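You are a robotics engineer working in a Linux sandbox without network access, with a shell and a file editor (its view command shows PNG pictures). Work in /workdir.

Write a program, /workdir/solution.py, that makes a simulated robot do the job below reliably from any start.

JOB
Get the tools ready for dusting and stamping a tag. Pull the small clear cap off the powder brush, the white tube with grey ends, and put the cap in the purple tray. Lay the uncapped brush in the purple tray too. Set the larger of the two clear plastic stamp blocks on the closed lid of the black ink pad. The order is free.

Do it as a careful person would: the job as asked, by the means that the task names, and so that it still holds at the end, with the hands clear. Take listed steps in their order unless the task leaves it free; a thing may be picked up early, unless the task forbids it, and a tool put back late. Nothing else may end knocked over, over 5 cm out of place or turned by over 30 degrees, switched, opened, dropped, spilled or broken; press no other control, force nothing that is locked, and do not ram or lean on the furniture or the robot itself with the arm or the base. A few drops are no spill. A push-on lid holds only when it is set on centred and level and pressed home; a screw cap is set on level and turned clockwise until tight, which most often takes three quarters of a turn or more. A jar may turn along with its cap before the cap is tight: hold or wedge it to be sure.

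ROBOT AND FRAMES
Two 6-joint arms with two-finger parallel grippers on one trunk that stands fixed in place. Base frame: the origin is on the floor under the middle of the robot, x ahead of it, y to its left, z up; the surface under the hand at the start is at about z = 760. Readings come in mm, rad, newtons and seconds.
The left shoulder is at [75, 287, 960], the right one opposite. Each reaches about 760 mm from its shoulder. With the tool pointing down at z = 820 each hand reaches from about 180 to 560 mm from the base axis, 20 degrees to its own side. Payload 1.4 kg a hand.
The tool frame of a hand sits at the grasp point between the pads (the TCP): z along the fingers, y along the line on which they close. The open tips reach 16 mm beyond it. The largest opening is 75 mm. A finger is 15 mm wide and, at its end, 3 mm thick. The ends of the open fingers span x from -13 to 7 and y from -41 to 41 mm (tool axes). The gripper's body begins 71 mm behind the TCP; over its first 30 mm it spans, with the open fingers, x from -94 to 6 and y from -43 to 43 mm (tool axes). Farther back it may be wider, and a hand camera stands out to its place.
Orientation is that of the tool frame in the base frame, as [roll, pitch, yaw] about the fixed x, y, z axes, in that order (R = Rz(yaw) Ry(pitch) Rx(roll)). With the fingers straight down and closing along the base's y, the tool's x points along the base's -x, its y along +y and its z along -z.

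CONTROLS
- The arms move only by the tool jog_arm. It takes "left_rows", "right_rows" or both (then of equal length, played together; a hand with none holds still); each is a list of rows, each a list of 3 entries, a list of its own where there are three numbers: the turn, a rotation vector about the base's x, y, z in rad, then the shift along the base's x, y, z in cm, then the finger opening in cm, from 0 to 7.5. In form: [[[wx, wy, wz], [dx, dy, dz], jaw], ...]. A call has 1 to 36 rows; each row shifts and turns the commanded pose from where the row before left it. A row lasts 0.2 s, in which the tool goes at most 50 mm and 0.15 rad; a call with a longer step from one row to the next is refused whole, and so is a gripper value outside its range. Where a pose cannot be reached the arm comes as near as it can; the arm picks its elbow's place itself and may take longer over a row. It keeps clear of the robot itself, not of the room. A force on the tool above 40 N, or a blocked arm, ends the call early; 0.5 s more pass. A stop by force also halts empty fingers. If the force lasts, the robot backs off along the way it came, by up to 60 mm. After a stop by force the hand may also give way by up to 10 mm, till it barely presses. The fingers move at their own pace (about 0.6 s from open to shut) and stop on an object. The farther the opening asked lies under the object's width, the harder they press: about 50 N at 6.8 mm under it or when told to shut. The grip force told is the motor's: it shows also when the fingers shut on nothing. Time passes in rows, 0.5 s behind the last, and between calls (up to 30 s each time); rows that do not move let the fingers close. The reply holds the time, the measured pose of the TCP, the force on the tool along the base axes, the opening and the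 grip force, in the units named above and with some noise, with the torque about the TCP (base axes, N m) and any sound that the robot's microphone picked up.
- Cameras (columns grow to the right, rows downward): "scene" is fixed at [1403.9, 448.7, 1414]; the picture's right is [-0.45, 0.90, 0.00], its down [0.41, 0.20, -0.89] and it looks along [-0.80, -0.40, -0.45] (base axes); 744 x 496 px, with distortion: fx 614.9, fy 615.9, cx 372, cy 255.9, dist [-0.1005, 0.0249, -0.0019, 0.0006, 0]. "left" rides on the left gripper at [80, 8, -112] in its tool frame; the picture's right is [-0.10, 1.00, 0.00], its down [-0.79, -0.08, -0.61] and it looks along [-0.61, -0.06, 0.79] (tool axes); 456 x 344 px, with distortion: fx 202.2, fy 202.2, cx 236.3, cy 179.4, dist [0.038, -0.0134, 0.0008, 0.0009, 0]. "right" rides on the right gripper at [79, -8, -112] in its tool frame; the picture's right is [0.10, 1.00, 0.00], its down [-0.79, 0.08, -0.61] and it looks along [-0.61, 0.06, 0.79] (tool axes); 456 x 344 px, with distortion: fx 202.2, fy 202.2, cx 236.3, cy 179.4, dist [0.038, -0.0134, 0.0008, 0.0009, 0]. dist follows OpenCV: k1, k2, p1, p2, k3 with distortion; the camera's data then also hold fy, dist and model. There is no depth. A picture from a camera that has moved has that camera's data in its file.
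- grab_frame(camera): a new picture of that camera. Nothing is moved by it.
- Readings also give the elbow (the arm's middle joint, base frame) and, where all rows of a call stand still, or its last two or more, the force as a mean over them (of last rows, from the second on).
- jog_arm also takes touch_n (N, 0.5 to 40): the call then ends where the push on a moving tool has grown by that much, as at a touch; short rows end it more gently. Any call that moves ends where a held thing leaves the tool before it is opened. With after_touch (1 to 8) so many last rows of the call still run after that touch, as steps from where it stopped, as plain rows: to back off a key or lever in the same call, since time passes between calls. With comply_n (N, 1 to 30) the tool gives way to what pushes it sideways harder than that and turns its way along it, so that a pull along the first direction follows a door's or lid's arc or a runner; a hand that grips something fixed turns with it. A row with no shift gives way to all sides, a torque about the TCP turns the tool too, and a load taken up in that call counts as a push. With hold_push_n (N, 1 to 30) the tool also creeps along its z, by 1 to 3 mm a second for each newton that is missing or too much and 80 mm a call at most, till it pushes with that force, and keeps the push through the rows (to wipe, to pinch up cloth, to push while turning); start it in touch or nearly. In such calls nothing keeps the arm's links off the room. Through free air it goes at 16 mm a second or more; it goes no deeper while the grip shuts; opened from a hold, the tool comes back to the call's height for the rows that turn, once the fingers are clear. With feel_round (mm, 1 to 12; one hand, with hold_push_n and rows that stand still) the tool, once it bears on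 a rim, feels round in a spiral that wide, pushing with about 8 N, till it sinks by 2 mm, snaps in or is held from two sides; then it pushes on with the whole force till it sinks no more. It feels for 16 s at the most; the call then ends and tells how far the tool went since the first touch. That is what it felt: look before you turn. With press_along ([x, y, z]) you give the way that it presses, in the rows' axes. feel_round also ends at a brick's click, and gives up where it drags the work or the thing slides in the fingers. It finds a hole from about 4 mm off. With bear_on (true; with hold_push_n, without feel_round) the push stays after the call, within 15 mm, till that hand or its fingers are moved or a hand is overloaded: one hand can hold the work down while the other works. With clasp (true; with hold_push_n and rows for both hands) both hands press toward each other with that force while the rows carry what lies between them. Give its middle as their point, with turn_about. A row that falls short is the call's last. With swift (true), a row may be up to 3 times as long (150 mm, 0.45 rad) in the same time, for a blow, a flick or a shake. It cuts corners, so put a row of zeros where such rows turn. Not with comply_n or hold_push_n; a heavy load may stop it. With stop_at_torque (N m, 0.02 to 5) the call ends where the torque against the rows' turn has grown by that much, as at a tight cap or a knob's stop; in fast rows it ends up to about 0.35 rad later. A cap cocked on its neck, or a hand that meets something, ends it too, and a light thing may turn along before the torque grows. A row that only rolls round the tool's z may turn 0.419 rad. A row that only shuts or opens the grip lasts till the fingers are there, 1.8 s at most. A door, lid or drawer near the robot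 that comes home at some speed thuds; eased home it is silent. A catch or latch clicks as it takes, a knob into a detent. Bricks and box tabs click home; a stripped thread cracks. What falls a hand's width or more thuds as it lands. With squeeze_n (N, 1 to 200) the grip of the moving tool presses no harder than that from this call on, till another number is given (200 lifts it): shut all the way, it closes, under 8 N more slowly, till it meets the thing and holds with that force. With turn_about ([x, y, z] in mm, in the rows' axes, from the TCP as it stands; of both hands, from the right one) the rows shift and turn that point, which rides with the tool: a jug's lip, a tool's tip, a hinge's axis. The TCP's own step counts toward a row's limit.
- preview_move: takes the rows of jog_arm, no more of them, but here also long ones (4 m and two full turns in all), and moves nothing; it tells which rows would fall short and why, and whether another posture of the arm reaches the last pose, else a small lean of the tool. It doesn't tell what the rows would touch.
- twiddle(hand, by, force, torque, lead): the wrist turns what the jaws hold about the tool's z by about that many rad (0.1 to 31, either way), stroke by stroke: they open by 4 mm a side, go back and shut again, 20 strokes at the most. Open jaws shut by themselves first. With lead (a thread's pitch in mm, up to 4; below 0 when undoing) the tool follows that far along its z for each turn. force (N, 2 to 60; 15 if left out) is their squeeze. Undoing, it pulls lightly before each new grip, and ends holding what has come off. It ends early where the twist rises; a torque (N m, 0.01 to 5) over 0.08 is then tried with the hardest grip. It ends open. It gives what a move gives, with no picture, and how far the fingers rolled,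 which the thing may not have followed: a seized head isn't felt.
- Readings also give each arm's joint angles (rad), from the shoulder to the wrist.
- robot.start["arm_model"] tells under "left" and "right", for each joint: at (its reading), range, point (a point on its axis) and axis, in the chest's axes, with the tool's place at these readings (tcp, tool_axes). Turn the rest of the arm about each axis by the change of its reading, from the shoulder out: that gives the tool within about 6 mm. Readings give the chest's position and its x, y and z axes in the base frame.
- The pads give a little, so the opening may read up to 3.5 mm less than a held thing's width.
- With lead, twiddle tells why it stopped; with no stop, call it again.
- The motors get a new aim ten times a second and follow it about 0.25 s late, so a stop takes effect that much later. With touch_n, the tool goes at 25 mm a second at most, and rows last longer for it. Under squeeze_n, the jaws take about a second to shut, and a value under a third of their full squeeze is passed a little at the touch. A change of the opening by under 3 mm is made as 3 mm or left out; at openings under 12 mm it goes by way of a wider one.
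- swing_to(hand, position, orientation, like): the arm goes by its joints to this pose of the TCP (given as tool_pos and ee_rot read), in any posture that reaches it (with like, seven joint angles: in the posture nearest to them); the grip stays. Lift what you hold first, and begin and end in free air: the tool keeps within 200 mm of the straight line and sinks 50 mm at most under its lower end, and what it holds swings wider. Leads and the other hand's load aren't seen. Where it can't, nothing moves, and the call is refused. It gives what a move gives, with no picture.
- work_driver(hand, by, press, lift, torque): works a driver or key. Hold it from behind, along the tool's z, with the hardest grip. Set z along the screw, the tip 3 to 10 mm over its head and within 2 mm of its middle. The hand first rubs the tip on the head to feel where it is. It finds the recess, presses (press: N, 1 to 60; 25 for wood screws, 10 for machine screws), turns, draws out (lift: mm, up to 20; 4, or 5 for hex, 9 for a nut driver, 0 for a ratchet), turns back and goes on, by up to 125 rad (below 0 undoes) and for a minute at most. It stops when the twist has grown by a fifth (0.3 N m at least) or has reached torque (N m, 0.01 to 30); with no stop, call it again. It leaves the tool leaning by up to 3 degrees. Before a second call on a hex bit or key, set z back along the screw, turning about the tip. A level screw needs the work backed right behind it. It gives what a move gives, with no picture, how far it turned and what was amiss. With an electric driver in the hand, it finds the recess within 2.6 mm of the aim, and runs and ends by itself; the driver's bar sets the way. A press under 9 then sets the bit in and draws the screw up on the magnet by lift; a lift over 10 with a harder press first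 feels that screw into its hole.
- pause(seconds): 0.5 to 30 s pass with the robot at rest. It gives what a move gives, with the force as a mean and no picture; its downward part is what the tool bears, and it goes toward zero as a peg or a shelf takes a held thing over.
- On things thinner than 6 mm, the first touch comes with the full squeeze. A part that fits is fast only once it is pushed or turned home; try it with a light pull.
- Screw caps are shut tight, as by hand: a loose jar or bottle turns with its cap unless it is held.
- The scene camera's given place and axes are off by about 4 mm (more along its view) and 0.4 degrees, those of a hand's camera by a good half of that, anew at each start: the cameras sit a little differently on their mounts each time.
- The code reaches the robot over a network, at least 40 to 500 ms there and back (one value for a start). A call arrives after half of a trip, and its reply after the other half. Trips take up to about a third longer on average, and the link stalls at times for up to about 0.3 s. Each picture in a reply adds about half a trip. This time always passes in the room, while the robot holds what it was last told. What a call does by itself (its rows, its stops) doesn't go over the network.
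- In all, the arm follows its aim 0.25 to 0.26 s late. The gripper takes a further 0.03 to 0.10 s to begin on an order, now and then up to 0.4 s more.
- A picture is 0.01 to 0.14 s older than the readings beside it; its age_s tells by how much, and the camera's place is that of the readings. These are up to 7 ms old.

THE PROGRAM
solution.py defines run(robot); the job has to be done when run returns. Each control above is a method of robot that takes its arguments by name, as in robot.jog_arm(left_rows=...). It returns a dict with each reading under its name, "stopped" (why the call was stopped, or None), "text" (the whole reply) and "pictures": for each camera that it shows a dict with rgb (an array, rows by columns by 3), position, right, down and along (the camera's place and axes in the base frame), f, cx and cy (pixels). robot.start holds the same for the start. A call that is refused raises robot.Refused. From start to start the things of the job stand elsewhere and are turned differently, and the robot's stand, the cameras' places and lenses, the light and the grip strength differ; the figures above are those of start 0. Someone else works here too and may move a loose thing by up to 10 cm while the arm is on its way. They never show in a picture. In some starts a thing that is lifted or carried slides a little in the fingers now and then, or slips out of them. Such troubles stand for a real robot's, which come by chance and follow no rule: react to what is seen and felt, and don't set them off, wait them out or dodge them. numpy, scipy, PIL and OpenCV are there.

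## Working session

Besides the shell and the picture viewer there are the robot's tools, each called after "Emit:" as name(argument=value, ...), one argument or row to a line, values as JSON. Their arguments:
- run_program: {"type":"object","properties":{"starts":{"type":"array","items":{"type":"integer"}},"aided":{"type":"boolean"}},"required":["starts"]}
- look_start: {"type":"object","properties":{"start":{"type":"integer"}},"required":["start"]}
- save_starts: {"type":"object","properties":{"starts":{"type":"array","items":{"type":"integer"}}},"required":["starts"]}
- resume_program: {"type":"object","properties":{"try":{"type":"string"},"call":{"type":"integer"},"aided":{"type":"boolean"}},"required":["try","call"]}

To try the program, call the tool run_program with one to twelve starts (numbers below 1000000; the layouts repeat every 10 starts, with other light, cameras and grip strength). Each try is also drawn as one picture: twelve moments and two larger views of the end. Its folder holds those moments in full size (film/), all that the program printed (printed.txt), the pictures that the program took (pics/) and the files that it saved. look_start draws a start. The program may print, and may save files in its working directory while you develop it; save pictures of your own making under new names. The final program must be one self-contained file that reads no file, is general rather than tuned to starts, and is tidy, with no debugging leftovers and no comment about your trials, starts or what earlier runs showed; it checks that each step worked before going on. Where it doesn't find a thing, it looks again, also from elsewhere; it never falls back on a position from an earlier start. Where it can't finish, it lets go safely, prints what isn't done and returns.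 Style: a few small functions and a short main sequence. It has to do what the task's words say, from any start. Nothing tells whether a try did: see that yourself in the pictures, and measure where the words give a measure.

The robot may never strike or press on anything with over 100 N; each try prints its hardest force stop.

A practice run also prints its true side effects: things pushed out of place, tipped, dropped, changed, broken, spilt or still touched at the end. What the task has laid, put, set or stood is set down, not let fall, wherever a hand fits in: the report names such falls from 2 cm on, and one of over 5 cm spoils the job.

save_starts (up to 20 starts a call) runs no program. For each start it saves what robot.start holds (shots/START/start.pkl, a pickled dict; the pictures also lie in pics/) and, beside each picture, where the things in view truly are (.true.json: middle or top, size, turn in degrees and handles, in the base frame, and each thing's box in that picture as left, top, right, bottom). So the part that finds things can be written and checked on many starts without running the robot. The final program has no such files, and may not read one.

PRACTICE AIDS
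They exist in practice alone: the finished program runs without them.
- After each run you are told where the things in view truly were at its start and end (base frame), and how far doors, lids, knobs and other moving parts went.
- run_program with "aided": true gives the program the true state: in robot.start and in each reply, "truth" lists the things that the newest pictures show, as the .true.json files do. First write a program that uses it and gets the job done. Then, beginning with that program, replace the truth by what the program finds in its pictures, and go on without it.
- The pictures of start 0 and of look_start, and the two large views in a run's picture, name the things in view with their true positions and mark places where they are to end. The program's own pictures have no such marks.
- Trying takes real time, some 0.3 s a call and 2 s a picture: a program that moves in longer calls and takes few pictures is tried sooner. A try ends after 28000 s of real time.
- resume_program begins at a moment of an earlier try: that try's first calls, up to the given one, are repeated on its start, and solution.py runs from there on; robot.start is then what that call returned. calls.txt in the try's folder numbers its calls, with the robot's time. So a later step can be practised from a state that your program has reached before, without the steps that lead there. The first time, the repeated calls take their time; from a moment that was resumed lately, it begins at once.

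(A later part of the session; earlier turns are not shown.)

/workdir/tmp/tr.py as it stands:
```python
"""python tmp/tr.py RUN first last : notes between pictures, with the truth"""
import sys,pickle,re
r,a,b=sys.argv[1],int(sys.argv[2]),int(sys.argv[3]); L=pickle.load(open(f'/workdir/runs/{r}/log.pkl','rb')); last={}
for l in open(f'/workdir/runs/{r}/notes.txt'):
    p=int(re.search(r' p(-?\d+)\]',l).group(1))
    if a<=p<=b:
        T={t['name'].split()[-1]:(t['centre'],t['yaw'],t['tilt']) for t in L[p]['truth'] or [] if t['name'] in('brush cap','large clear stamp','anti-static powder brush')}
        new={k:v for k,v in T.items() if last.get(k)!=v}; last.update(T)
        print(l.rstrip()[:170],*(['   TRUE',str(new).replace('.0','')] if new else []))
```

Emit:
run_program(
  starts=[40,43,44,23,34],
  aided=true,
)

```text
start 40: the program ran to its end; ended at 488 s after 298 calls; force stops 0; side effects: none; picture: runs/023_start40/film.png
truly, at the start (base frame, mm): anti-static powder brush middle [472.0, -137.0, 776.0], turned -143.0 degrees; powder tray top [607.0, 162.0, 763.0], turned 84.0 degrees; large clear stamp middle [394.0, -18.0, 766.0], turned 178.0 degrees; ink pad lid middle [290.0, -191.0, 772.0], turned -135.0 degrees; gel pen middle [162.0, -621.0, 764.0], turned -137.0 degrees; heat tool cord middle [399.0, -616.0, 768.0]; tweezer arm middle [489.0, -485.0, 768.0], turned to -0.0 degrees (shut 0.0, open 4.0); cross-lock tweezers middle [507.0, -493.0, 770.0], turned -51.0 degrees; gel pen middle [226.0, -704.0, 764.0], turned -128.0 degrees; heat tool middle [539.0, -397.0, 792.0], turned -35.0 degrees; watermark ink pad middle [290.0, -191.0, 767.0], turned -135.0 degrees; heat tool switch middle [531.0, -357.0, 792.0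], turned to -0.0 degrees (shut 0.0, open -22.0); card strip middle [35.0, -672.0, 760.0], turned -132.0 degrees; card strip middle [81.0, -718.0, 760.0], turned -137.0 degrees; wire stand middle [593.0, -435.0, 773.0], turned to -0.0 degrees (shut 0.0, open 62.0); brush cap middle [494.0, -187.0, 774.0], turned -143.0 degrees
truly, at the end (base frame, mm): anti-static powder brush middle [632.0, 165.0, 779.0], turned 35.0 degrees; powder tray top [608.0, 160.0, 763.0], turned 84.0 degrees; large clear stamp middle [286.0, -192.0, 784.0], turned -172.0 degrees; ink pad lid middle [290.0, -190.0, 772.0], turned -135.0 degrees; watermark ink pad middle [290.0, -190.0, 767.0], turned -135.0 degrees; heat tool switch middle [531.0, -357.0, 792.0], turned to -0.0 degrees (shut 0.0, open -22.0); heat tool middle [539.0, -397.0, 792.0], turned -35.0 degrees; tweezer arm middle [489.0, -485.0, 768.0], turned to -0.0 degrees (shut 0.0, open 4.0); cross-lock tweezers middle [507.0, -493.0, 770.0], turned -51.0 degrees; gel pen middle [162.0, -621.0, 764.0], turned -137.0 degrees; heat tool cord middle [399.0, -616.0, 768.0]; wire stand middle [593.0, -435.0, 773.0], turned to -0.0 degrees (shut 0.0, open 62.0); gel pen middle [226.0, -704.0, 764.0], turned -128.0 degrees; card strip middle [35.0, -672.0, 760.0], turned -132.0 degrees; card strip middle [81.0, -718.0, 760.0], turned -137.0 degrees; powder tray middle [608.0, 160.0, 770.0], turned 84.0 degrees
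truly, parts that move: tweezer arm turns from 0 (shut) to 4 (open) degrees: -0 at the start, -0 to -0 on the way, -0 at the end; heat tool switch turns from 0 (shut) to -22 (open) degrees: -0 at the start, -0 to -0 on the way, -0 at the end; wire stand turns from 0 (shut) to 62 (open) degrees: -0 at the start, -0 to -0 on the way, -0 at the end; left powder box latch turns from 0 (shut) to 100 (open) degrees: -0 at the start, -0 to -0 on the way, -0 at the end; right powder box latch turns from 0 (shut) to 100 (open) degrees: -0 at the start, -0 to -0 on the way, -0 at the end
Setback while trying to set the large stamp on the ink pad: injected slip
Setback while trying to put the cap in the tray: injected slip
Setback while trying to put the cap in the tray: the left hand missed the cap
Setback while trying to put the cap in the tray: the left hand stopped in row 3 (left hand): the held thing left the tool; the commanded pose is now the measured one
Setback while trying to put the cap in the tray: the left hand missed the cap

start 43: the program ran to its end; ended at 426 s after 268 calls; force stops 0; side effects: none; picture: runs/023_start43/film.png
truly, at the start (base frame, mm): anti-static powder brush middle [472.0, -137.0, 776.0], turned -143.0 degrees; powder tray top [532.0, 168.0, 763.0], turned -21.0 degrees; large clear stamp middle [369.0, 47.0, 766.0], turned -142.0 degrees; ink pad lid middle [290.0, -191.0, 772.0], turned -135.0 degrees; gel pen middle [162.0, -621.0, 764.0], turned -137.0 degrees; heat tool cord middle [399.0, -616.0, 768.0]; powder tray middle [532.0, 168.0, 770.0], turned -21.0 degrees; tweezer arm middle [489.0, -485.0, 768.0], turned to -0.0 degrees (shut 0.0, open 4.0); cross-lock tweezers middle [507.0, -493.0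, 770.0], turned -51.0 degrees; gel pen middle [226.0, -705.0, 764.0], turned -128.0 degrees; heat tool middle [539.0, -397.0, 792.0], turned -35.0 degrees; heat tool switch middle [531.0, -357.0, 792.0], turned to -0.0 degrees (shut 0.0, open -22.0); watermark ink pad middle [290.0, -191.0, 767.0], turned -135.0 degrees; card strip middle [35.0, -672.0, 760.0], turned -132.0 degrees; card strip middle [81.0, -718.0, 760.0], turned -137.0 degrees; wire stand middle [593.0, -435.0, 773.0], turned to -0.0 degrees (shut 0.0, open 62.0)
truly, at the end (base frame, mm): anti-static powder brush middle [529.0, 165.0, 779.0], turned 77.0 degrees; powder tray top [532.0, 168.0, 763.0], turned -20.0 degrees; large clear stamp middle [283.0, -191.0, 784.0], turned -103.0 degrees; ink pad lid middle [290.0, -191.0, 772.0], turned -135.0 degrees; watermark ink pad middle [290.0, -191.0, 767.0], turned -135.0 degrees; tweezer arm middle [489.0, -485.0, 768.0], turned to -0.0 degrees (shut 0.0, open 4.0); heat tool middle [539.0, -397.0, 792.0], turned -35.0 degrees; heat tool switch middle [531.0, -357.0, 792.0], turned to -0.0 degrees (shut 0.0, open -22.0); cross-lock tweezers middle [507.0, -493.0, 770.0], turned -51.0 degrees; brush cap middle [488.0, 212.0, 774.0], turned -95.0 degrees; gel pen middle [162.0, -621.0, 764.0], turned -137.0 degrees; heat tool cord middle [399.0, -616.0, 768.0]; wire stand middle [593.0, -435.0, 773.0], turned to -0.0 degrees (shut 0.0, open 62.0); gel pen middle [226.0, -705.0, 764.0], turned -128.0 degrees; powder tray middle [532.0, 168.0, 770.0], turned -20.0 degrees; card strip middle [35.0, -672.0, 760.0], turned -132.0 degrees
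truly, parts that move: tweezer arm turns from 0 (shut) to 4 (open) degrees: -0 at the start, -0 to -0 on the way, -0 at the end; heat tool switch turns from 0 (shut) to -22 (open) degrees: -0 at the start, -0 to -0 on the way, -0 at the end; wire stand turns from 0 (shut) to 62 (open) degrees: -0 at the start, -0 to -0 on the way, -0 at the end; left powder box latch turns from 0 (shut) to 100 (open) degrees: -0 at the start, -0 to -0 on the way, -0 at the end; right powder box latch turns from 0 (shut) to 100 (open) degrees: -0 at the start, -0 to -0 on the way, -0 at the end
Setback while trying to set the large stamp on the ink pad: injected slip
Setback while trying to put the cap in the tray: injected slip
Setback while trying to lay the brush in the tray: injected slip
Setback while trying to lay the brush in the tray: the brush is not where it was

start 44: the program ran to its end; ended at 430 s after 281 calls; force stops 0; side effects: none; picture: runs/023_start44/film.png
truly, at the start (base frame, mm): anti-static powder brush middle [542.0, -66.0, 776.0], turned -143.0 degrees; powder tray top [662.0, 228.0, 763.0], turned 59.0 degrees; large clear stamp middle [392.0, 82.0, 766.0], turned 131.0 degrees; ink pad lid middle [361.0, -120.0, 772.0], turned -135.0 degrees; watermark ink pad middle [361.0, -120.0, 767.0], turned -135.0 degrees; brush cap middle [565.0, -116.0, 774.0], turned -143.0 degrees; heat tool switch middle [602.0, -286.0, 792.0], turned to -0.0 degrees (shut 0.0, open -22.0); heat tool middle [610.0, -326.0, 792.0], turned -35.0 degrees; tweezer arm middle [560.0, -414.0, 768.0], turned to -0.0 degrees (shut 0.0, open 4.0); cross-lock tweezers middle [577.0, -422.0, 770.0], turned -51.0 degrees
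truly, at the end (base frame, mm): anti-static powder brush middle [678.0, 228.0, 779.0], turned 151.0 degrees; powder tray top [660.0, 229.0, 763.0], turned 59.0 degrees; large clear stamp middle [361.0, -117.0, 784.0], turned 134.0 degrees; ink pad lid middle [363.0, -118.0, 772.0], turned -135.0 degrees; gel pen middle [233.0, -550.0, 764.0], turned -137.0 degrees; heat tool cord middle [470.0, -545.0, 768.0]; gel pen middle [296.0, -634.0, 764.0], turned -128.0 degrees; watermark ink pad middle [363.0, -118.0, 767.0], turned -135.0 degrees; card strip middle [106.0, -601.0, 760.0], turned -132.0 degrees; tweezer arm middle [560.0, -414.0, 768.0], turned to -0.0 degrees (shut 0.0, open 4.0); cross-lock tweezers middle [577.0, -422.0, 770.0], turned -51.0 degrees; card strip middle [152.0, -647.0, 760.0], turned -137.0 degrees; heat tool middle [610.0, -326.0, 792.0], turned -35.0 degrees; heat tool switch middle [602.0, -286.0, 792.0], turned to -0.0 degrees (shut 0.0, open -22.0); wire stand middle [663.0, -364.0, 773.0], turned to -0.0 degrees (shut 0.0, open 62.0); brush cap middle [623.0, 195.0, 778.0], turned -100.0 degrees
truly, parts that move: heat tool switch turns from 0 (shut) to -22 (open) degrees: -0 at the start, -0 to -0 on the way, -0 at the end; tweezer arm turns from 0 (shut) to 4 (open) degrees: -0 at the start, -0 to -0 on the way, -0 at the end; wire stand turns from 0 (shut) to 62 (open) degrees: -0 at the start, -0 to -0 on the way, -0 at the end; punch lever turns from 0 (shut) to 18 (open) degrees: -0 at the start, -0 to -0 on the way, -0 at the end; right powder box latch turns from 0 (shut) to 100 (open) degrees: -0 at the start, -0 to -0 on the way, -0 at the end; left powder box latch turns from 0 (shut) to 100 (open) degrees: -0 at the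 start, -0 to -0 on the way, -0 at the end
Setback while trying to set the large stamp on the ink pad: the right hand stopped in row 4 (right hand): the held thing left the tool; the commanded pose is now the measured one
Setback while trying to set the large stamp on the ink pad: injected slip
Setback while trying to pull the cap off the brush: injected slip
Setback while trying to lay the brush in the tray: injected slip

start 23: the program ran to its end; ended at 442 s after 245 calls; force stops 0; side effects: anti-static powder brush was let fall 3 cm into its place; picture: runs/023_start23/film.png
truly, at the start (base frame, mm): anti-static powder brush middle [472.0, -137.0, 776.0], turned -143.0 degrees; powder tray top [532.0, 168.0, 763.0], turned -21.0 degrees; large clear stamp middle [369.0, 47.0, 766.0], turned -142.0 degrees; ink pad lid middle [290.0, -191.0, 772.0], turned -135.0 degrees; gel pen middle [162.0, -621.0, 764.0], turned -137.0 degrees; heat tool cord middle [399.0, -616.0, 768.0]; tweezer arm middle [489.0, -485.0, 768.0], turned to -0.0 degrees (shut 0.0, open 4.0); cross-lock tweezers middle [507.0, -493.0, 770.0], turned -51.0 degrees; powder tray middle [532.0, 168.0, 770.0], turned -21.0 degrees; gel pen middle [226.0, -704.0, 764.0], turned -128.0 degrees; heat tool middle [539.0, -397.0, 792.0], turned -35.0 degrees; heat tool switch middle [531.0, -357.0, 792.0], turned to -0.0 degrees (shut 0.0, open -22.0); watermark ink pad middle [290.0, -191.0, 767.0], turned -135.0 degrees; wire stand middle [593.0, -435.0, 773.0], turned to -0.0 degrees (shut 0.0, open 62.0); brush cap middle [494.0, -187.0, 774.0], turned -143.0 degrees
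truly, at the end (base frame, mm): anti-static powder brush middle [536.0, 187.0, 779.0], turned 92.0 degrees; powder tray top [531.0, 168.0, 763.0], turned -21.0 degrees; large clear stamp middle [283.0, -192.0, 784.0], turned -119.0 degrees; ink pad lid middle [290.0, -188.0, 772.0], turned -135.0 degrees; watermark ink pad middle [290.0, -188.0, 767.0], turned -135.0 degrees; tweezer arm middle [489.0, -485.0, 768.0], turned to -0.0 degrees (shut 0.0, open 4.0); heat tool middle [539.0, -397.0, 792.0], turned -35.0 degrees; cross-lock tweezers middle [507.0, -493.0, 770.0], turned -51.0 degrees; heat tool cord middle [399.0, -616.0, 768.0]; wire stand middle [593.0, -435.0, 773.0], turned to -0.0 degrees (shut 0.0, open 62.0); powder tray middle [531.0, 168.0, 770.0], turned -21.0 degrees; brush cap middle [519.0, 142.0, 774.0], turned 80.0 degrees
truly, parts that move: tweezer arm turns from 0 (shut) to 4 (open) degrees: -0 at the start, -0 to -0 on the way, -0 at the end; heat tool switch turns from 0 (shut) to -22 (open) degrees: -0 at the start, -0 to -0 on the way, -0 at the end; wire stand turns from 0 (shut) to 62 (open) degrees: -0 at the start, -0 to -0 on the way, -0 at the end; right powder box latch turns from 0 (shut) to 100 (open) degrees: -0 at the start, -0 to -0 on the way, -0 at the end; left powder box latch turns from 0 (shut) to 100 (open) degrees: -0 at the start, -0 to -0 on the way, -0 at the end
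Setback while trying to set the large stamp on the ink pad: the ink pad is nowhere to be seen
Setback while trying to set the large stamp on the ink pad: the ink pad is nowhere to be seen
Setback while trying to set the large stamp on the ink pad: the ink pad is nowhere to be seen
Setback while trying to set the large stamp on the ink pad: the ink pad is nowhere to be seen
Setback while trying to set the large stamp on the ink pad: injected slip
Setback while trying to put the cap in the tray: injected slip
Setback while trying to lay the brush in the tray: injected slip

start 34: the program ran to its end; ended at 579 s after 314 calls; force stops 0; side effects: none; picture: runs/023_start34/film.png
truly, at the start (base frame, mm): anti-static powder brush middle [542.0, -66.0, 776.0], turned -143.0 degrees; powder tray top [662.0, 228.0, 763.0], turned 59.0 degrees; large clear stamp middle [392.0, 82.0, 766.0], turned 131.0 degrees; ink pad lid middle [361.0, -120.0, 772.0], turned -135.0 degrees; watermark ink pad middle [361.0, -120.0, 767.0], turned -135.0 degrees; brush cap middle [565.0, -116.0, 774.0], turned -143.0 degrees; heat tool switch middle [602.0, -286.0, 792.0], turned to -0.0 degrees (shut 0.0, open -22.0); heat tool middle [610.0, -326.0, 792.0], turned -35.0 degrees; powder tray middle [662.0, 228.0, 770.0], turned 59.0 degrees; tweezer arm middle [560.0, -414.0, 768.0], turned to -0.0 degrees (shut 0.0, open 4.0); cross-lock tweezers middle [577.0, -422.0, 770.0], turned -51.0 degrees
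truly, at the end (base frame, mm): anti-static powder brush middle [679.0, 215.0, 779.0], turned -178.0 degrees; powder tray top [663.0, 229.0, 763.0], turned 59.0 degrees; large clear stamp middle [353.0, -133.0, 784.0], turned 135.0 degrees; ink pad lid middle [358.0, -122.0, 772.0], turned -135.0 degrees; gel pen middle [233.0, -550.0, 764.0], turned -137.0 degrees; heat tool cord middle [470.0, -545.0, 768.0]; watermark ink pad middle [358.0, -122.0, 767.0], turned -135.0 degrees; gel pen middle [296.0, -634.0, 764.0], turned -128.0 degrees; tweezer arm middle [560.0, -414.0, 768.0], turned to -0.0 degrees (shut 0.0, open 4.0); card strip middle [152.0, -647.0, 760.0], turned -137.0 degrees; cross-lock tweezers middle [577.0, -422.0, 770.0], turned -51.0 degrees; heat tool middle [610.0, -326.0, 792.0], turned -35.0 degrees; brush cap middle [623.0, 193.0, 778.0], turned 7.0 degrees; punch lever middle [318.0, -785.0, 818.0], turned to -0.0 degrees (shut 0.0, open 18.0); circle punch middle [317.0, -784.0, 785.0], turned 135.0 degrees
truly, parts that move: heat tool switch turns from 0 (shut) to -22 (open) degrees: -0 at the start, -0 to -0 on the way, -0 at the end; tweezer arm turns from 0 (shut) to 4 (open) degrees: -0 at the start, -0 to -0 on the way, -0 at the end; wire stand turns from 0 (shut) to 62 (open) degrees: -0 at the start, -0 to -0 on the way, -0 at the end; punch lever turns from 0 (shut) to 18 (open) degrees: -0 at the start, -0 to -0 on the way, -0 at the end; right powder box latch turns from 0 (shut) to 100 (open) degrees: -0 at the start, -0 to -0 on the way, -0 at the end; left powder box latch turns from 0 (shut) to 100 (open) degrees: -0 at the start, -0 to -0 on the way, -0 at the end
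Setback while trying to set the large stamp on the ink pad: injected slip
Setback while trying to set the large stamp on the ink pad: the large stamp is not where it was
Setback while trying to pull the cap off the brush: injected slip
Setback while trying to put the cap in the tray: injected slip
Setback while trying to lay the brush in the tray: injected slip
```

```bash
cd /workdir && python tmp/sumr.py 023; head -60 runs/023_start23/notes.txt | cut -c1-140; cat tmp/show.py
```

```text
== 023_start23 [244 t438 p64
   [3 t6 p0] search scene ink pad None 0.00 
   [4 t6 p1] search scene ink pad None 0.00 
   [6 t15 p2] search right ink pad None 0.00 
   [8 t20 p3] search right ink pad None 0.00 
   [10 t26 p4] search right ink pad None 0.00 
   [12 t31 p5] search right ink pad None 0.00 
   [14 t35 p6] search right ink pad None 0.00 
   [16 t39 p7] search right ink pad None 0.00 
   [16 t39 p7] SETBACK the ink pad is nowhere to be seen set_stamp/find/miss
   [18 t46 p8] search scene ink pad None 0.00 
   [20 t51 p9] search right ink pad None 0.00 
   [22 t55 p10] search right ink pad None 0.00 
   [24 t60 p11] search right ink pad None 0.00 
   [26 t66 p12] search right ink pad None 0.00 
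   [28 t70 p13] search right ink pad None 0.00 
   [30 t74 p14] search right ink pad None 0.00 
   [30 t74 p14] SETBACK the ink pad is nowhere to be seen set_stamp/find/miss
   [32 t79 p15] search scene ink pad None 0.00 
   [34 t84 p16] search right ink pad None 0.00 
   [36 t89 p17] search right ink pad None 0.00 
   [38 t94 p18] search right ink pad None 0.00 
   [40 t100 p19] search right ink pad None 0.00 
   [42 t103 p20] search right ink pad None 0.00 
   [44 t108 p21] search right ink pad None 0.00 
   [44 t108 p21] SETBACK the ink pad is nowhere to be seen set_stamp/find/miss
   [46 t114 p22] search scene ink pad None 0.00 
   [48 t119 p23] search right ink pad None 0.00 
   [50 t123 p24] search right ink pad None 0.00 
   [52 t127 p25] search right ink pad None 0.00 
   [54 t134 p26] search right ink pad None 0.00 
   [56 t138 p27] search right ink pad None 0.00 
   [58 t143 p28] search right ink pad None 0.00 
   [58 t143 p28] SETBACK the ink pad is nowhere to be seen set_stamp/find/miss
   [60 t150 p29] search scene ink pad None 0.00 
   [62 t155 p30] search right ink pad None 0.00 
   [85 t190 p34] INJECT ('large stamp', 'right') [372.  52. 831.] set_stamp/fetch/pick/move
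   [179 t329 p52] INJECT ('cap', 'left') [490. 142. 871.] stow_cap/approach/travel
   [185 t344 p53] search scene cap None 0.00 
   [193 t359 p56] refit right brush 0.33 [ 1.   0.8 -0. ] 0 deg
   [234 t419 p61] INJECT ('brush', 'left') [545. 182. 825.] stow_brush/approach/move
   [240 t429 p62] search scene brush None 0.00 
   grips 59.3 59.7 29.6 19.8 30.8 | touch 0.4 2.8 | lies  [[-5, 3, -2]]  [[25, -23, -3]]  [[59, 21, 2], [-51, 20, 2]]
== 023_start34 [313 t570 p55
   [3 t9 p0] search scene brush None 0.00 
   [25 t53 p3] INJECT ('large stamp', 'right') [384.  50. 833.] set_stamp/approach/travel
   [36 t77 p7] search right large stamp None 0.00 
   [36 t77 p7] SETBACK the large stamp is not where it was set_stamp/fetch/pick/see
   [40 t91 p9] LIES large stamp False [[66.0, 79.0, -2.0]]
   [43 t100 p10] search right ink pad None 0.00 
   [46 t106 p11] search right ink pad [ 359. -107.  764.] 0.42 [-2.4 -5.2 -5. ]
   [49 t111 p12] search right ink pad [ 382. -108.  735.] 0.45 [ 21.   -5.9 -33.2]
   [79 t153 p16] search scene brush None 0.00 
   [112 t213 p21] INJECT ('brush', 'right') [459. -32. 870.] uncap/offer_brush/travel
   [116 t222 p22] search scene brush None 0.00 
   [138 t262 p27] refit right brush 0.00 [ 0.1  1.7 -4.6] 5 deg
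   [165 t318 p32] INJECT ('cap', 'left') [522. 164. 888.] stow_cap/approach/travel
   [223 t419 p42] refit right brush 0.05 [ 2.7  0.  -4.6] 4 deg
   [268 t497 p46] INJECT ('brush', 'left') [556. 113. 830.] stow_brush/approach/travel
   [275 t514 p48] search left brush [530. 100. 775.] 0.93 [ 20.5 -32.4  -0.5]
   grips 62.4 60.8 29.6 30.0 19.9 19.1 29.6 28.9 | touch 0.1 3.4 4.4 3. | lies  [[-12, -4, -2]]  [[-50, 10, -3]]  [[58, -22, 2], [-52, -23, 2]]
== 023_start40 [297 t481 p52
   [21 t43 p3] INJECT ('large stamp', 'right') [ 355. -105.  832.] set_stamp/approach/travel
   [34 t67 p7] search right ink pad [ 294. -175.  757.] 0.44 [ -2.   12.2 -11.2]
   [85 t132 p15] refit right brush 0.00 [-1.9  1.2 -0.5] 2 deg
   [113 t183 p20] INJECT ('cap', 'left') [492.  45. 896.] stow_cap/approach/travel
   [138 t227 p24] SETBACK the left hand missed the cap stow_cap/fetch/pick/_grip2/grip
   [165 t273 p29] STOP jog_arm stopped in row 3 (left hand): the held thing left the tool stow_cap/fetch/pick/move/_play2 {'left': ([ [('474.9, -43.6, 815.0', '0.0'), ('269.0, -381.2, 951.9', '30.2')]
   [177 t300 p32] search left cap [483. -47. 771.] 0.44 [ 0.8  3.6 -0. ]
   [179 t302 p33] search left cap [478. -49. 771.] 0.39 [-4.5 -1.8  0. ]
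   [195 t326 p34] SETBACK the left hand missed the cap stow_cap/fetch/pick/_grip2/grip
   [242 t402 p44] refit right brush 0.26 [-1.8  0.7 14.4] 7 deg
   [261 t435 p45] search left brush [415. -76. 773.] 0.90 [ -5.5 -32.2  -2.7]
   grips 59.5 60.7 30.5 19.7 0.0 15.8 0.0 20.2 29.8 | touch -1.9 6.9 -1.9 1.7 | lies  [[-5, 2, -2]]  [[-56, 13, -3]]  [[-56, -30, 2], [54, -20, 2]]
== 023_start43 [267 t419 p45
   [26 t53 p4] INJECT ('large stamp', 'right') [367.  41. 821.] set_stamp/approach/travel
   [109 t172 p18] refit right brush 0.00 [-2.4  1.  -3.4] 4 deg
   [142 t226 p23] INJECT ('cap', 'left') [398.  28. 928.] stow_cap/approach/travel
   [148 t242 p24] search scene cap None 0.00 
   [150 t248 p25] search left cap None 0.00 
   [154 t255 p27] search left cap [491.  84. 771.] 0.79 [ -56.1 -126.6    0. ]
   [154 t255 p27] LIES cap False [[14.0, 100.0, -3.0]]
   [162 t266 p29] search left cap [504.  75. 761.] 0.44 [1.1 4.5 0. ]
   [206 t318 p34] refit right brush 0.00 [1.2 0.7 0. ] 0 deg
   [244 t370 p38] refit left brush 0.16 [ 1.4 -3.  -2.8] 3 deg
   [251 t382 p39] INJECT ('brush', 'left') [529. 156. 827.] stow_brush/approach/move
   [261 t402 p42] search left brush None 0.00 
   [261 t402 p42] SETBACK the brush is not where it was stow_brush/lies_well/lies_well/see/miss
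   grips 59.5 60.6 31.1 19.1 19.0 29.9 | touch 0.5 -10.4 -0.2 | lies  [[-3, 6, -2]]  [[56, -26, -3]]  [[-60, -4, 2], [50, 7, 2]]
== 023_start44 [280 t423 p47
   [21 t39 p3] STOP jog_arm stopped in row 4 (right hand): the held thing left the tool set_stamp/fetch/pick/move/_play2 {'left': ([2 [('268.9, 380.4, 951.5', '75.1'), ('386.7, 98.5, 836.2', '20.8')]
   [45 t81 p8] INJECT ('large stamp', 'right') [390. 108. 822.] set_stamp/fetch/pick/move
   [54 t99 p10] search right large stamp [393. 113. 780.] 0.97 [15.5 31.7 13. ]
   [96 t150 p16] search right brush [547. -49. 783.] 0.97 [20.9 31.   6.7]
   [120 t181 p19] INJECT ('brush', 'right') [503. -37. 872.] uncap/offer_brush/travel
   [124 t188 p20] search scene brush None 0.00 
   [146 t221 p25] refit right brush 0.00 [-0.   2.2 -1.9] 3 deg
   [216 t334 p37] search left brush [452.  33. 781.] 0.31 [ 0.4 -0.6  0.6]
   [233 t357 p38] INJECT ('brush', 'left') [452.  50. 836.] stow_brush/approach/travel
   grips 59.7 59.1 60.8 30.0 29.7 20.2 30.0 30.2 | touch -0.9 3.6 6.2 1.7 | lies  [[0, 3, -2]]  [[-48, 20, -3]]  [[-52, -20, 2], [58, -13, 2]]
[0 t0 p-1] FAULTS {('large stamp', 'right'): 4, ('brush', 'right'): 1000000, ('cap', 'left'): 32, ('brush', 'left'): 19}
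[3 t6 p0] search scene large stamp [378.  72. 766.] 0.97 
[3 t6 p0] search scene ink pad None 0.00 
[3 t6 p0] search scene brush [ 470. -134.  776.] 0.66 
[3 t6 p0] search scene tray [544. 198. 774.] 0.72 
[4 t6 p1] search scene ink pad None 0.00 
[6 t15 p2] search right ink pad None 0.00 
[8 t20 p3] search right ink pad None 0.00 
[10 t26 p4] search right ink pad None 0.00 
[12 t31 p5] search right ink pad None 0.00 
[14 t35 p6] search right ink pad None 0.00 
[16 t39 p7] search right ink pad None 0.00 
[16 t39 p7] SETBACK the ink pad is nowhere to be seen set_stamp/place/find/miss
[18 t46 p8] search scene ink pad None 0.00 
[20 t51 p9] search right ink pad None 0.00 
[22 t55 p10] search right ink pad None 0.00 
[24 t60 p11] search right ink pad None 0.00 
[26 t66 p12] search right ink pad None 0.00 
[28 t70 p13] search right ink pad None 0.00 
[30 t74 p14] search right ink pad None 0.00 
[30 t74 p14] SETBACK the ink pad is nowhere to be seen set_stamp/place/find/miss
[32 t79 p15] search scene ink pad None 0.00 
[34 t84 p16] search right ink pad None 0.00 
[36 t89 p17] search right ink pad None 0.00 
[38 t94 p18] search right ink pad None 0.00 
[40 t100 p19] search right ink pad None 0.00 
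[42 t103 p20] search right ink pad None 0.00 
[44 t108 p21] search right ink pad None 0.00 
[44 t108 p21] SETBACK the ink pad is nowhere to be seen set_stamp/place/find/miss
[46 t114 p22] search scene ink pad None 0.00 
[48 t119 p23] search right ink pad None 0.00 
[50 t123 p24] search right ink pad None 0.00 
[52 t127 p25] search right ink pad None 0.00 
[54 t134 p26] search right ink pad None 0.00 
[56 t138 p27] search right ink pad None 0.00 
[58 t143 p28] search right ink pad None 0.00 
[58 t143 p28] SETBACK the ink pad is nowhere to be seen set_stamp/place/find/miss
[60 t150 p29] search scene ink pad None 0.00 
[62 t155 p30] search right ink pad None 0.00 
[64 t160 p31] search right ink pad [ 287. -189.  764.] 0.77 
[67 t166 p32] search right large stamp [368.  49. 767.] 0.74 [-10.1 -22.2   0. ]
[71 t171 p33] search right large stamp [369.  48. 768.] 0.92 [ 0.6 -1.2  2. ]
[74 t174 p34] search right large stamp [369.  48. 768.] 0.94 [-0.3 -0.1 -0.2]
[80 t179 p34] pregrip right lag [-3.3 -6.  -5. ] strain 0.00 pitch/roll [-10.   2.] in tool [-0.8 -1.  11.8]
[82 t182 p34] grip right large stamp 59.3
[85 t190 p34] INJECT ('large stamp', 'right') [372.  52. 831.] set_stamp/place/fetch/pick/move
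[85 t190 p34] SETBACK injected slip set_stamp/place/fetch/pick/move/_play2
[89 t200 p35] search scene large stamp [379.  73. 766.] 0.94 
[91 t205 p36] search right large stamp [372.  52. 766.] 0.88 
[94 t211 p37] search right large stamp [370.  49. 768.] 0.67 [-2.3 -3.1  1.8]
[96 t217 p38] search right large stamp [369.  49. 768.] 0.83 [-0.6 -0.3 -0.4]
[98 t221 p39] search right large stamp [368.  50. 770.] 0.92 [-1.2  1.3  1.8]
[100 t222 p40] search right large stamp [368.  50. 769.] 0.97 [ 0.1  0.1 -0.5]
[102 t225 p40] pregrip right lag [3.3 2.  9.5] strain 0.00 pitch/roll [-10.  -0.] in tool [ 0.2  0.3 13.3]
[104 t228 p40] grip right large stamp 59.7
[108 t235 p41] search right ink pad [ 290. -191.  766.] 0.95 [ 2.5 -2.2 -2.1]
[111 t237 p42] search right ink pad [ 289. -191.  767.] 0.95 [-0.9  0.6  0.5]
[118 t243 p42] touch right [(8.2, 0.6), (6.2, 2.9), (3.5, 1.1), (0.6, 3.4), (0.4, 4.1)] lag 10.8 strain 0.00 [-1.8  1.3  0.4]
[123 t248 p43] search right ink pad [ 290. -188.  767.] 0.89 [ 1.3  2.3 -2. ]
[123 t248 p43] search right ink pad [ 290. -188.  767.] 0.89 [-0.1  0.  -1.9]
"""python tmp/show.py RUN first last [cols] [out] : pictures of a run with the last fit of each thing drawn"""
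import sys, pickle, os; sys.path.insert(0,'/workdir/tmp')
exec(open('/workdir/src/a_geo.py').read()+open('/workdir/src/b_vis.py').read())
from mont import mont
L=pickle.load(open(f'/workdir/runs/{sys.argv[1]}/log.pkl','rb'))
idx=eval(sys.argv[2]) if len(sys.argv)>2 else range(len(L))
cols=int(sys.argv[3]) if len(sys.argv)>3 else 4
sc=float(sys.argv[5]) if len(sys.argv)>5 else 1
ims=[]
for i in idx:
    e=L[i]; p=Picture(e['data']); im=cv2.cvtColor(e['data']['rgb'],cv2.COLOR_RGB2BGR)
    k=sc*456/im.shape[1] if len(idx)>1 else sc
    im=cv2.resize(im,None,fx=k,fy=k,interpolation=cv2.INTER_CUBIC)
    best={}
    for n,g,pose,s in e.get('result',e['fits']):
        if pose is not None: best[n]=(pose,s)
    txt=f"{i} {e['cam']} {e['tag'][-28:]}"
    for j,(n,(pose,s)) in enumerate(best.items()):
        th=globals()[n]()
        pts=np.concatenate([e_.points for e_ in th.edges(apply(inv(pose),p.eye))])
        for u in p.project(apply(pose,pts)): cv2.circle(im,(int(round((u[0]+.5)*k-.5)),int(round((u[1]+.5)*k-.5))),0,(0,0,255),-1)
        cv2.putText(im,f"{n} {s:.2f}",(3,28+14*j),0,0.45,(0,0,255),1)
    cv2.putText(im,txt,(3,12),0,0.45,(255,0,0),1)
    ims.append(im)
out=sys.argv[4] if len(sys.argv)>4 else 'm0'
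cv2.imwrite(f'/workdir/tmp/{out}.png',mont(ims,cols)); print(len(L))
```

```bash
cd /workdir && python tmp/show.py 023_start23 "[1,2,3,4,5,6,7,9,10,11,30,31]" 4 m0
```

```text
65
```

View /workdir/tmp/m0.png

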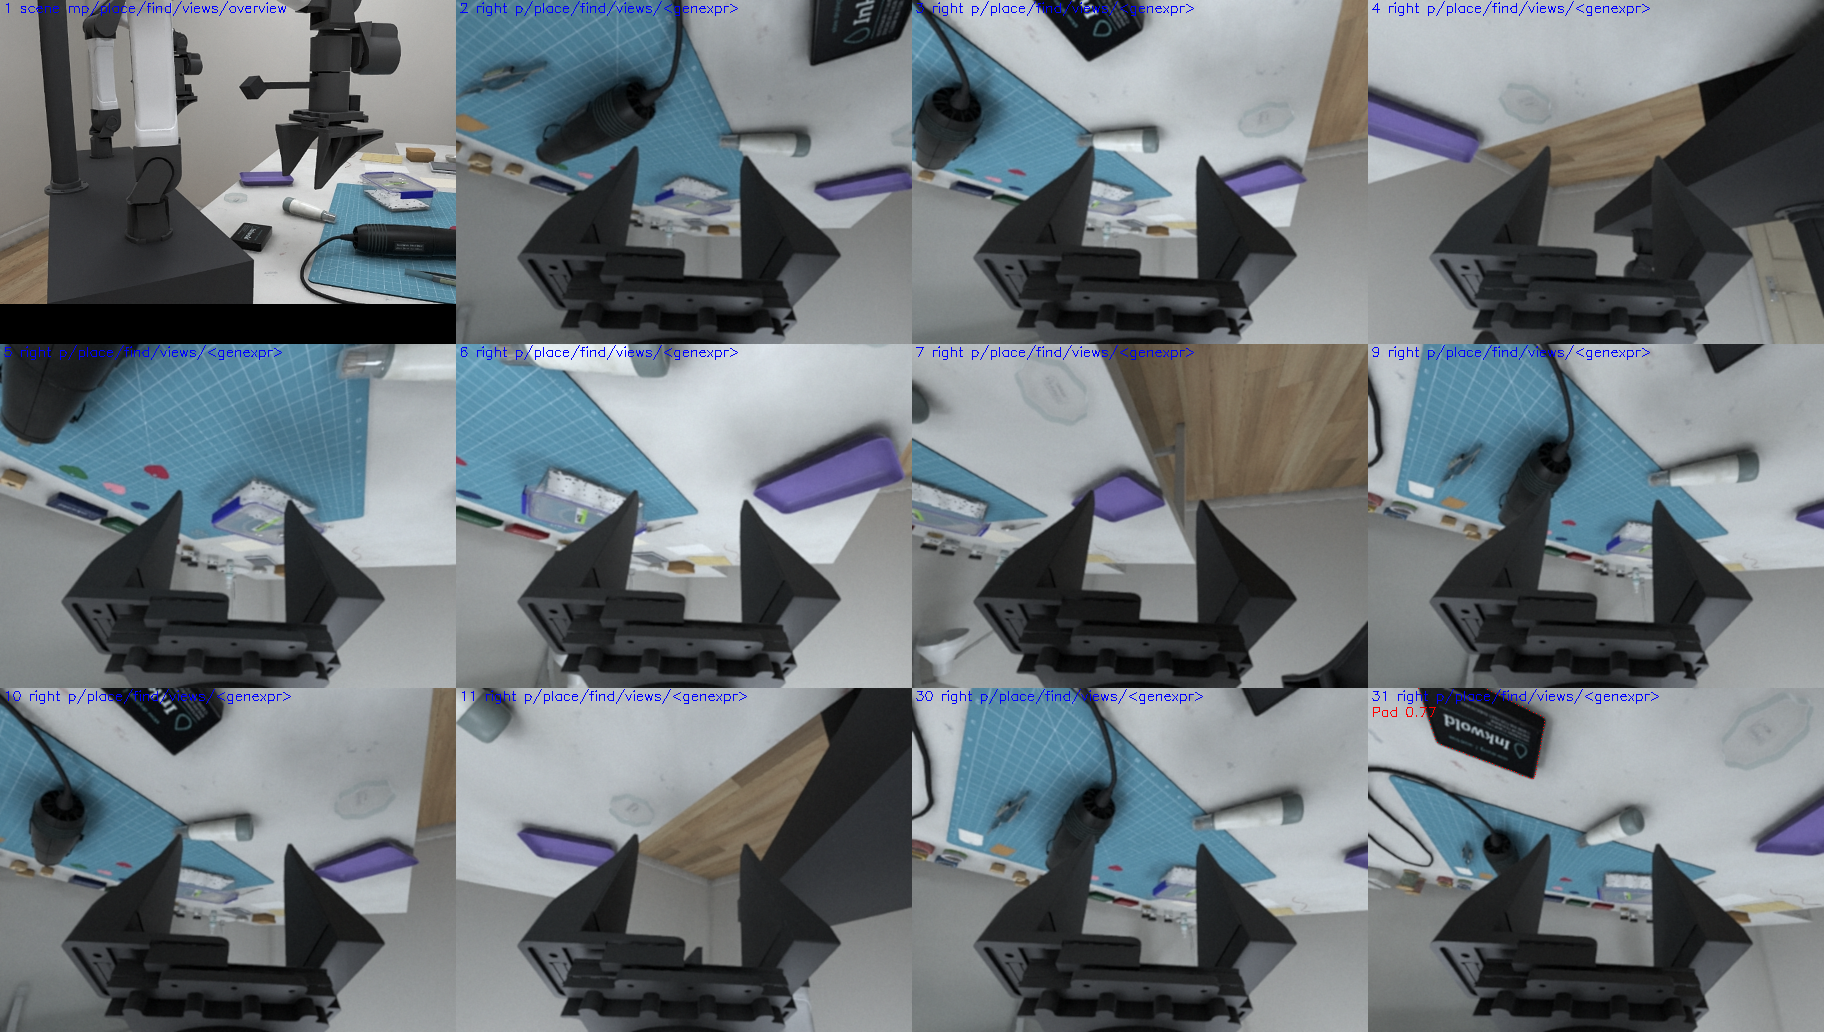

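```bash
cd /workdir && python tmp/tr.py 023_start40 20 40 | cut -c1-170; python tmp/show.py 023_start40 "list(range(21,37))" 4 m0
```

```text
[98 t158 p20] refit left brush 0.87 [-0.5  1.5  0.1] 0 deg    TRUE {'brush': ([428, -54, 849], -46, 46), 'stamp': ([286, -192, 784], -172, 0), 'cap': ([420, -15, 887], -4
[102 t162 p20] pregrip left lag [ 1.9 -1.2  1.3] strain 0.00 pitch/roll [-78.  -4.] in tool [ 1.1  0.5 13.7]
[104 t167 p20] grip left cap 19.7
[105 t170 p20] SOUND ['heard: pop']
[113 t183 p20] INJECT ('cap', 'left') [492.  45. 896.] stow_cap/place/approach/travel
[113 t183 p20] SETBACK injected slip stow_cap/place/approach/travel/_play2
[119 t199 p21] search scene cap [496. -25. 771.] 1.00    TRUE {'brush': ([260, -371, 949], 64, 85)}
[122 t208 p22] search left cap [494. -43. 770.] 0.82 [ -1.3 -18.9  -0.5]    TRUE {'brush': ([260, -371, 949], 64, 84), 'cap': ([490, -27, 770], 94, 90)}
[125 t211 p23] search left cap [502. -43. 771.] 0.81 [7.6 0.5 0.1]
[127 t213 p24] search left cap [503. -38. 771.] 0.67 [ 0.9  4.5 -0. ]
[136 t223 p24] pregrip left lag [ 0.1  0.9 -1.9] strain 0.00 pitch/roll [-30. -11.] in tool [ 7.   2.9 18.8]
[138 t227 p24] SETBACK the left hand missed the cap stow_cap/place/fetch/pick/_grip2/grip
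[138 t227 p24] grip left cap 0.0
[145 t239 p25] search scene cap [480. -33. 771.] 0.65    TRUE {'brush': ([259, -371, 949], 63, 84), 'cap': ([485, -33, 770], 57, 90)}
[148 t249 p26] search left cap [490. -50. 771.] 0.79 [ 10.  -17.1  -0.2]
[150 t255 p27] search left cap [488. -51. 771.] 0.77 [-2.  -1.5  0.4]
[152 t256 p28] search left cap [483. -45. 776.] 0.85 [-5.3  6.3  5.3]
[154 t258 p29] search left cap [478. -46. 776.] 0.77 [-4.7 -0.4 -0.1]
[162 t267 p29] pregrip left lag [ 0.4  1.2 -2.7] strain 0.00 pitch/roll [-28.  21.] in tool [ 4.9 -6.5 16.7]
[164 t271 p29] grip left cap 15.8
[165 t273 p29] STOP jog_arm stopped in row 3 (left hand): the held thing left the tool; the commanded pose is now the measured one stow_cap/place/fetch/pick/move/_play2 {
[165 t273 p29] SETBACK the left hand stopped in row 3 (left hand): the held thing left the tool; the commanded pose is now the measured one stow_cap/place/fetch/pick/move
[172 t284 p30] search scene cap [483. -30. 771.] 0.61    TRUE {'brush': ([259, -371, 949], 62, 84)}
[174 t291 p31] search left cap [482. -51. 771.] 0.57    TRUE {'cap': ([489, -30, 770], 57, 90)}
[177 t300 p32] search left cap [483. -47. 771.] 0.44 [ 0.8  3.6 -0. ]
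[179 t302 p33] search left cap [478. -49. 771.] 0.39 [-4.5 -1.8  0. ]
[184 t307 p34] search left cap [486. -46. 770.] 0.81 [ 7.8  2.8 -0.5]
[193 t322 p34] pregrip left lag [-0.6  1.9 -1.7] strain 0.98 pitch/roll [-16.  15.] in tool [ 3.5 -6.  20.4]
[195 t326 p34] SETBACK the left hand missed the cap stow_cap/place/fetch/pick/_grip2/grip
[195 t326 p34] grip left cap 0.0
[203 t341 p35] search scene cap [494. -28. 771.] 0.92    TRUE {'brush': ([259, -371, 949], 61, 84)}
[205 t347 p36] search left cap [499. -58. 771.] 0.67    TRUE {'brush': ([259, -372, 949], 61, 84), 'cap': ([490, -31, 770], 56, 90)}
[208 t355 p37] search left cap [495. -45. 771.] 0.86 [-4.2 13.6 -0.2]
[210 t361 p38] search left cap [497. -48. 771.] 0.71 [ 2.3 -3.2 -0.1]
[212 t363 p39] search left cap [482. -41. 781.] 0.65 [-15.    6.3  10. ]
[216 t367 p40] search left cap [482. -40. 781.] 0.80 [-0.1  1.1 -0. ]
[221 t373 p40] pregrip left lag [ 0.2  0.  -2.9] strain 0.00 pitch/roll [-30.   5.] in tool [-1.7 -0.6  9.8]
[223 t376 p40] grip left cap 20.2
53
```

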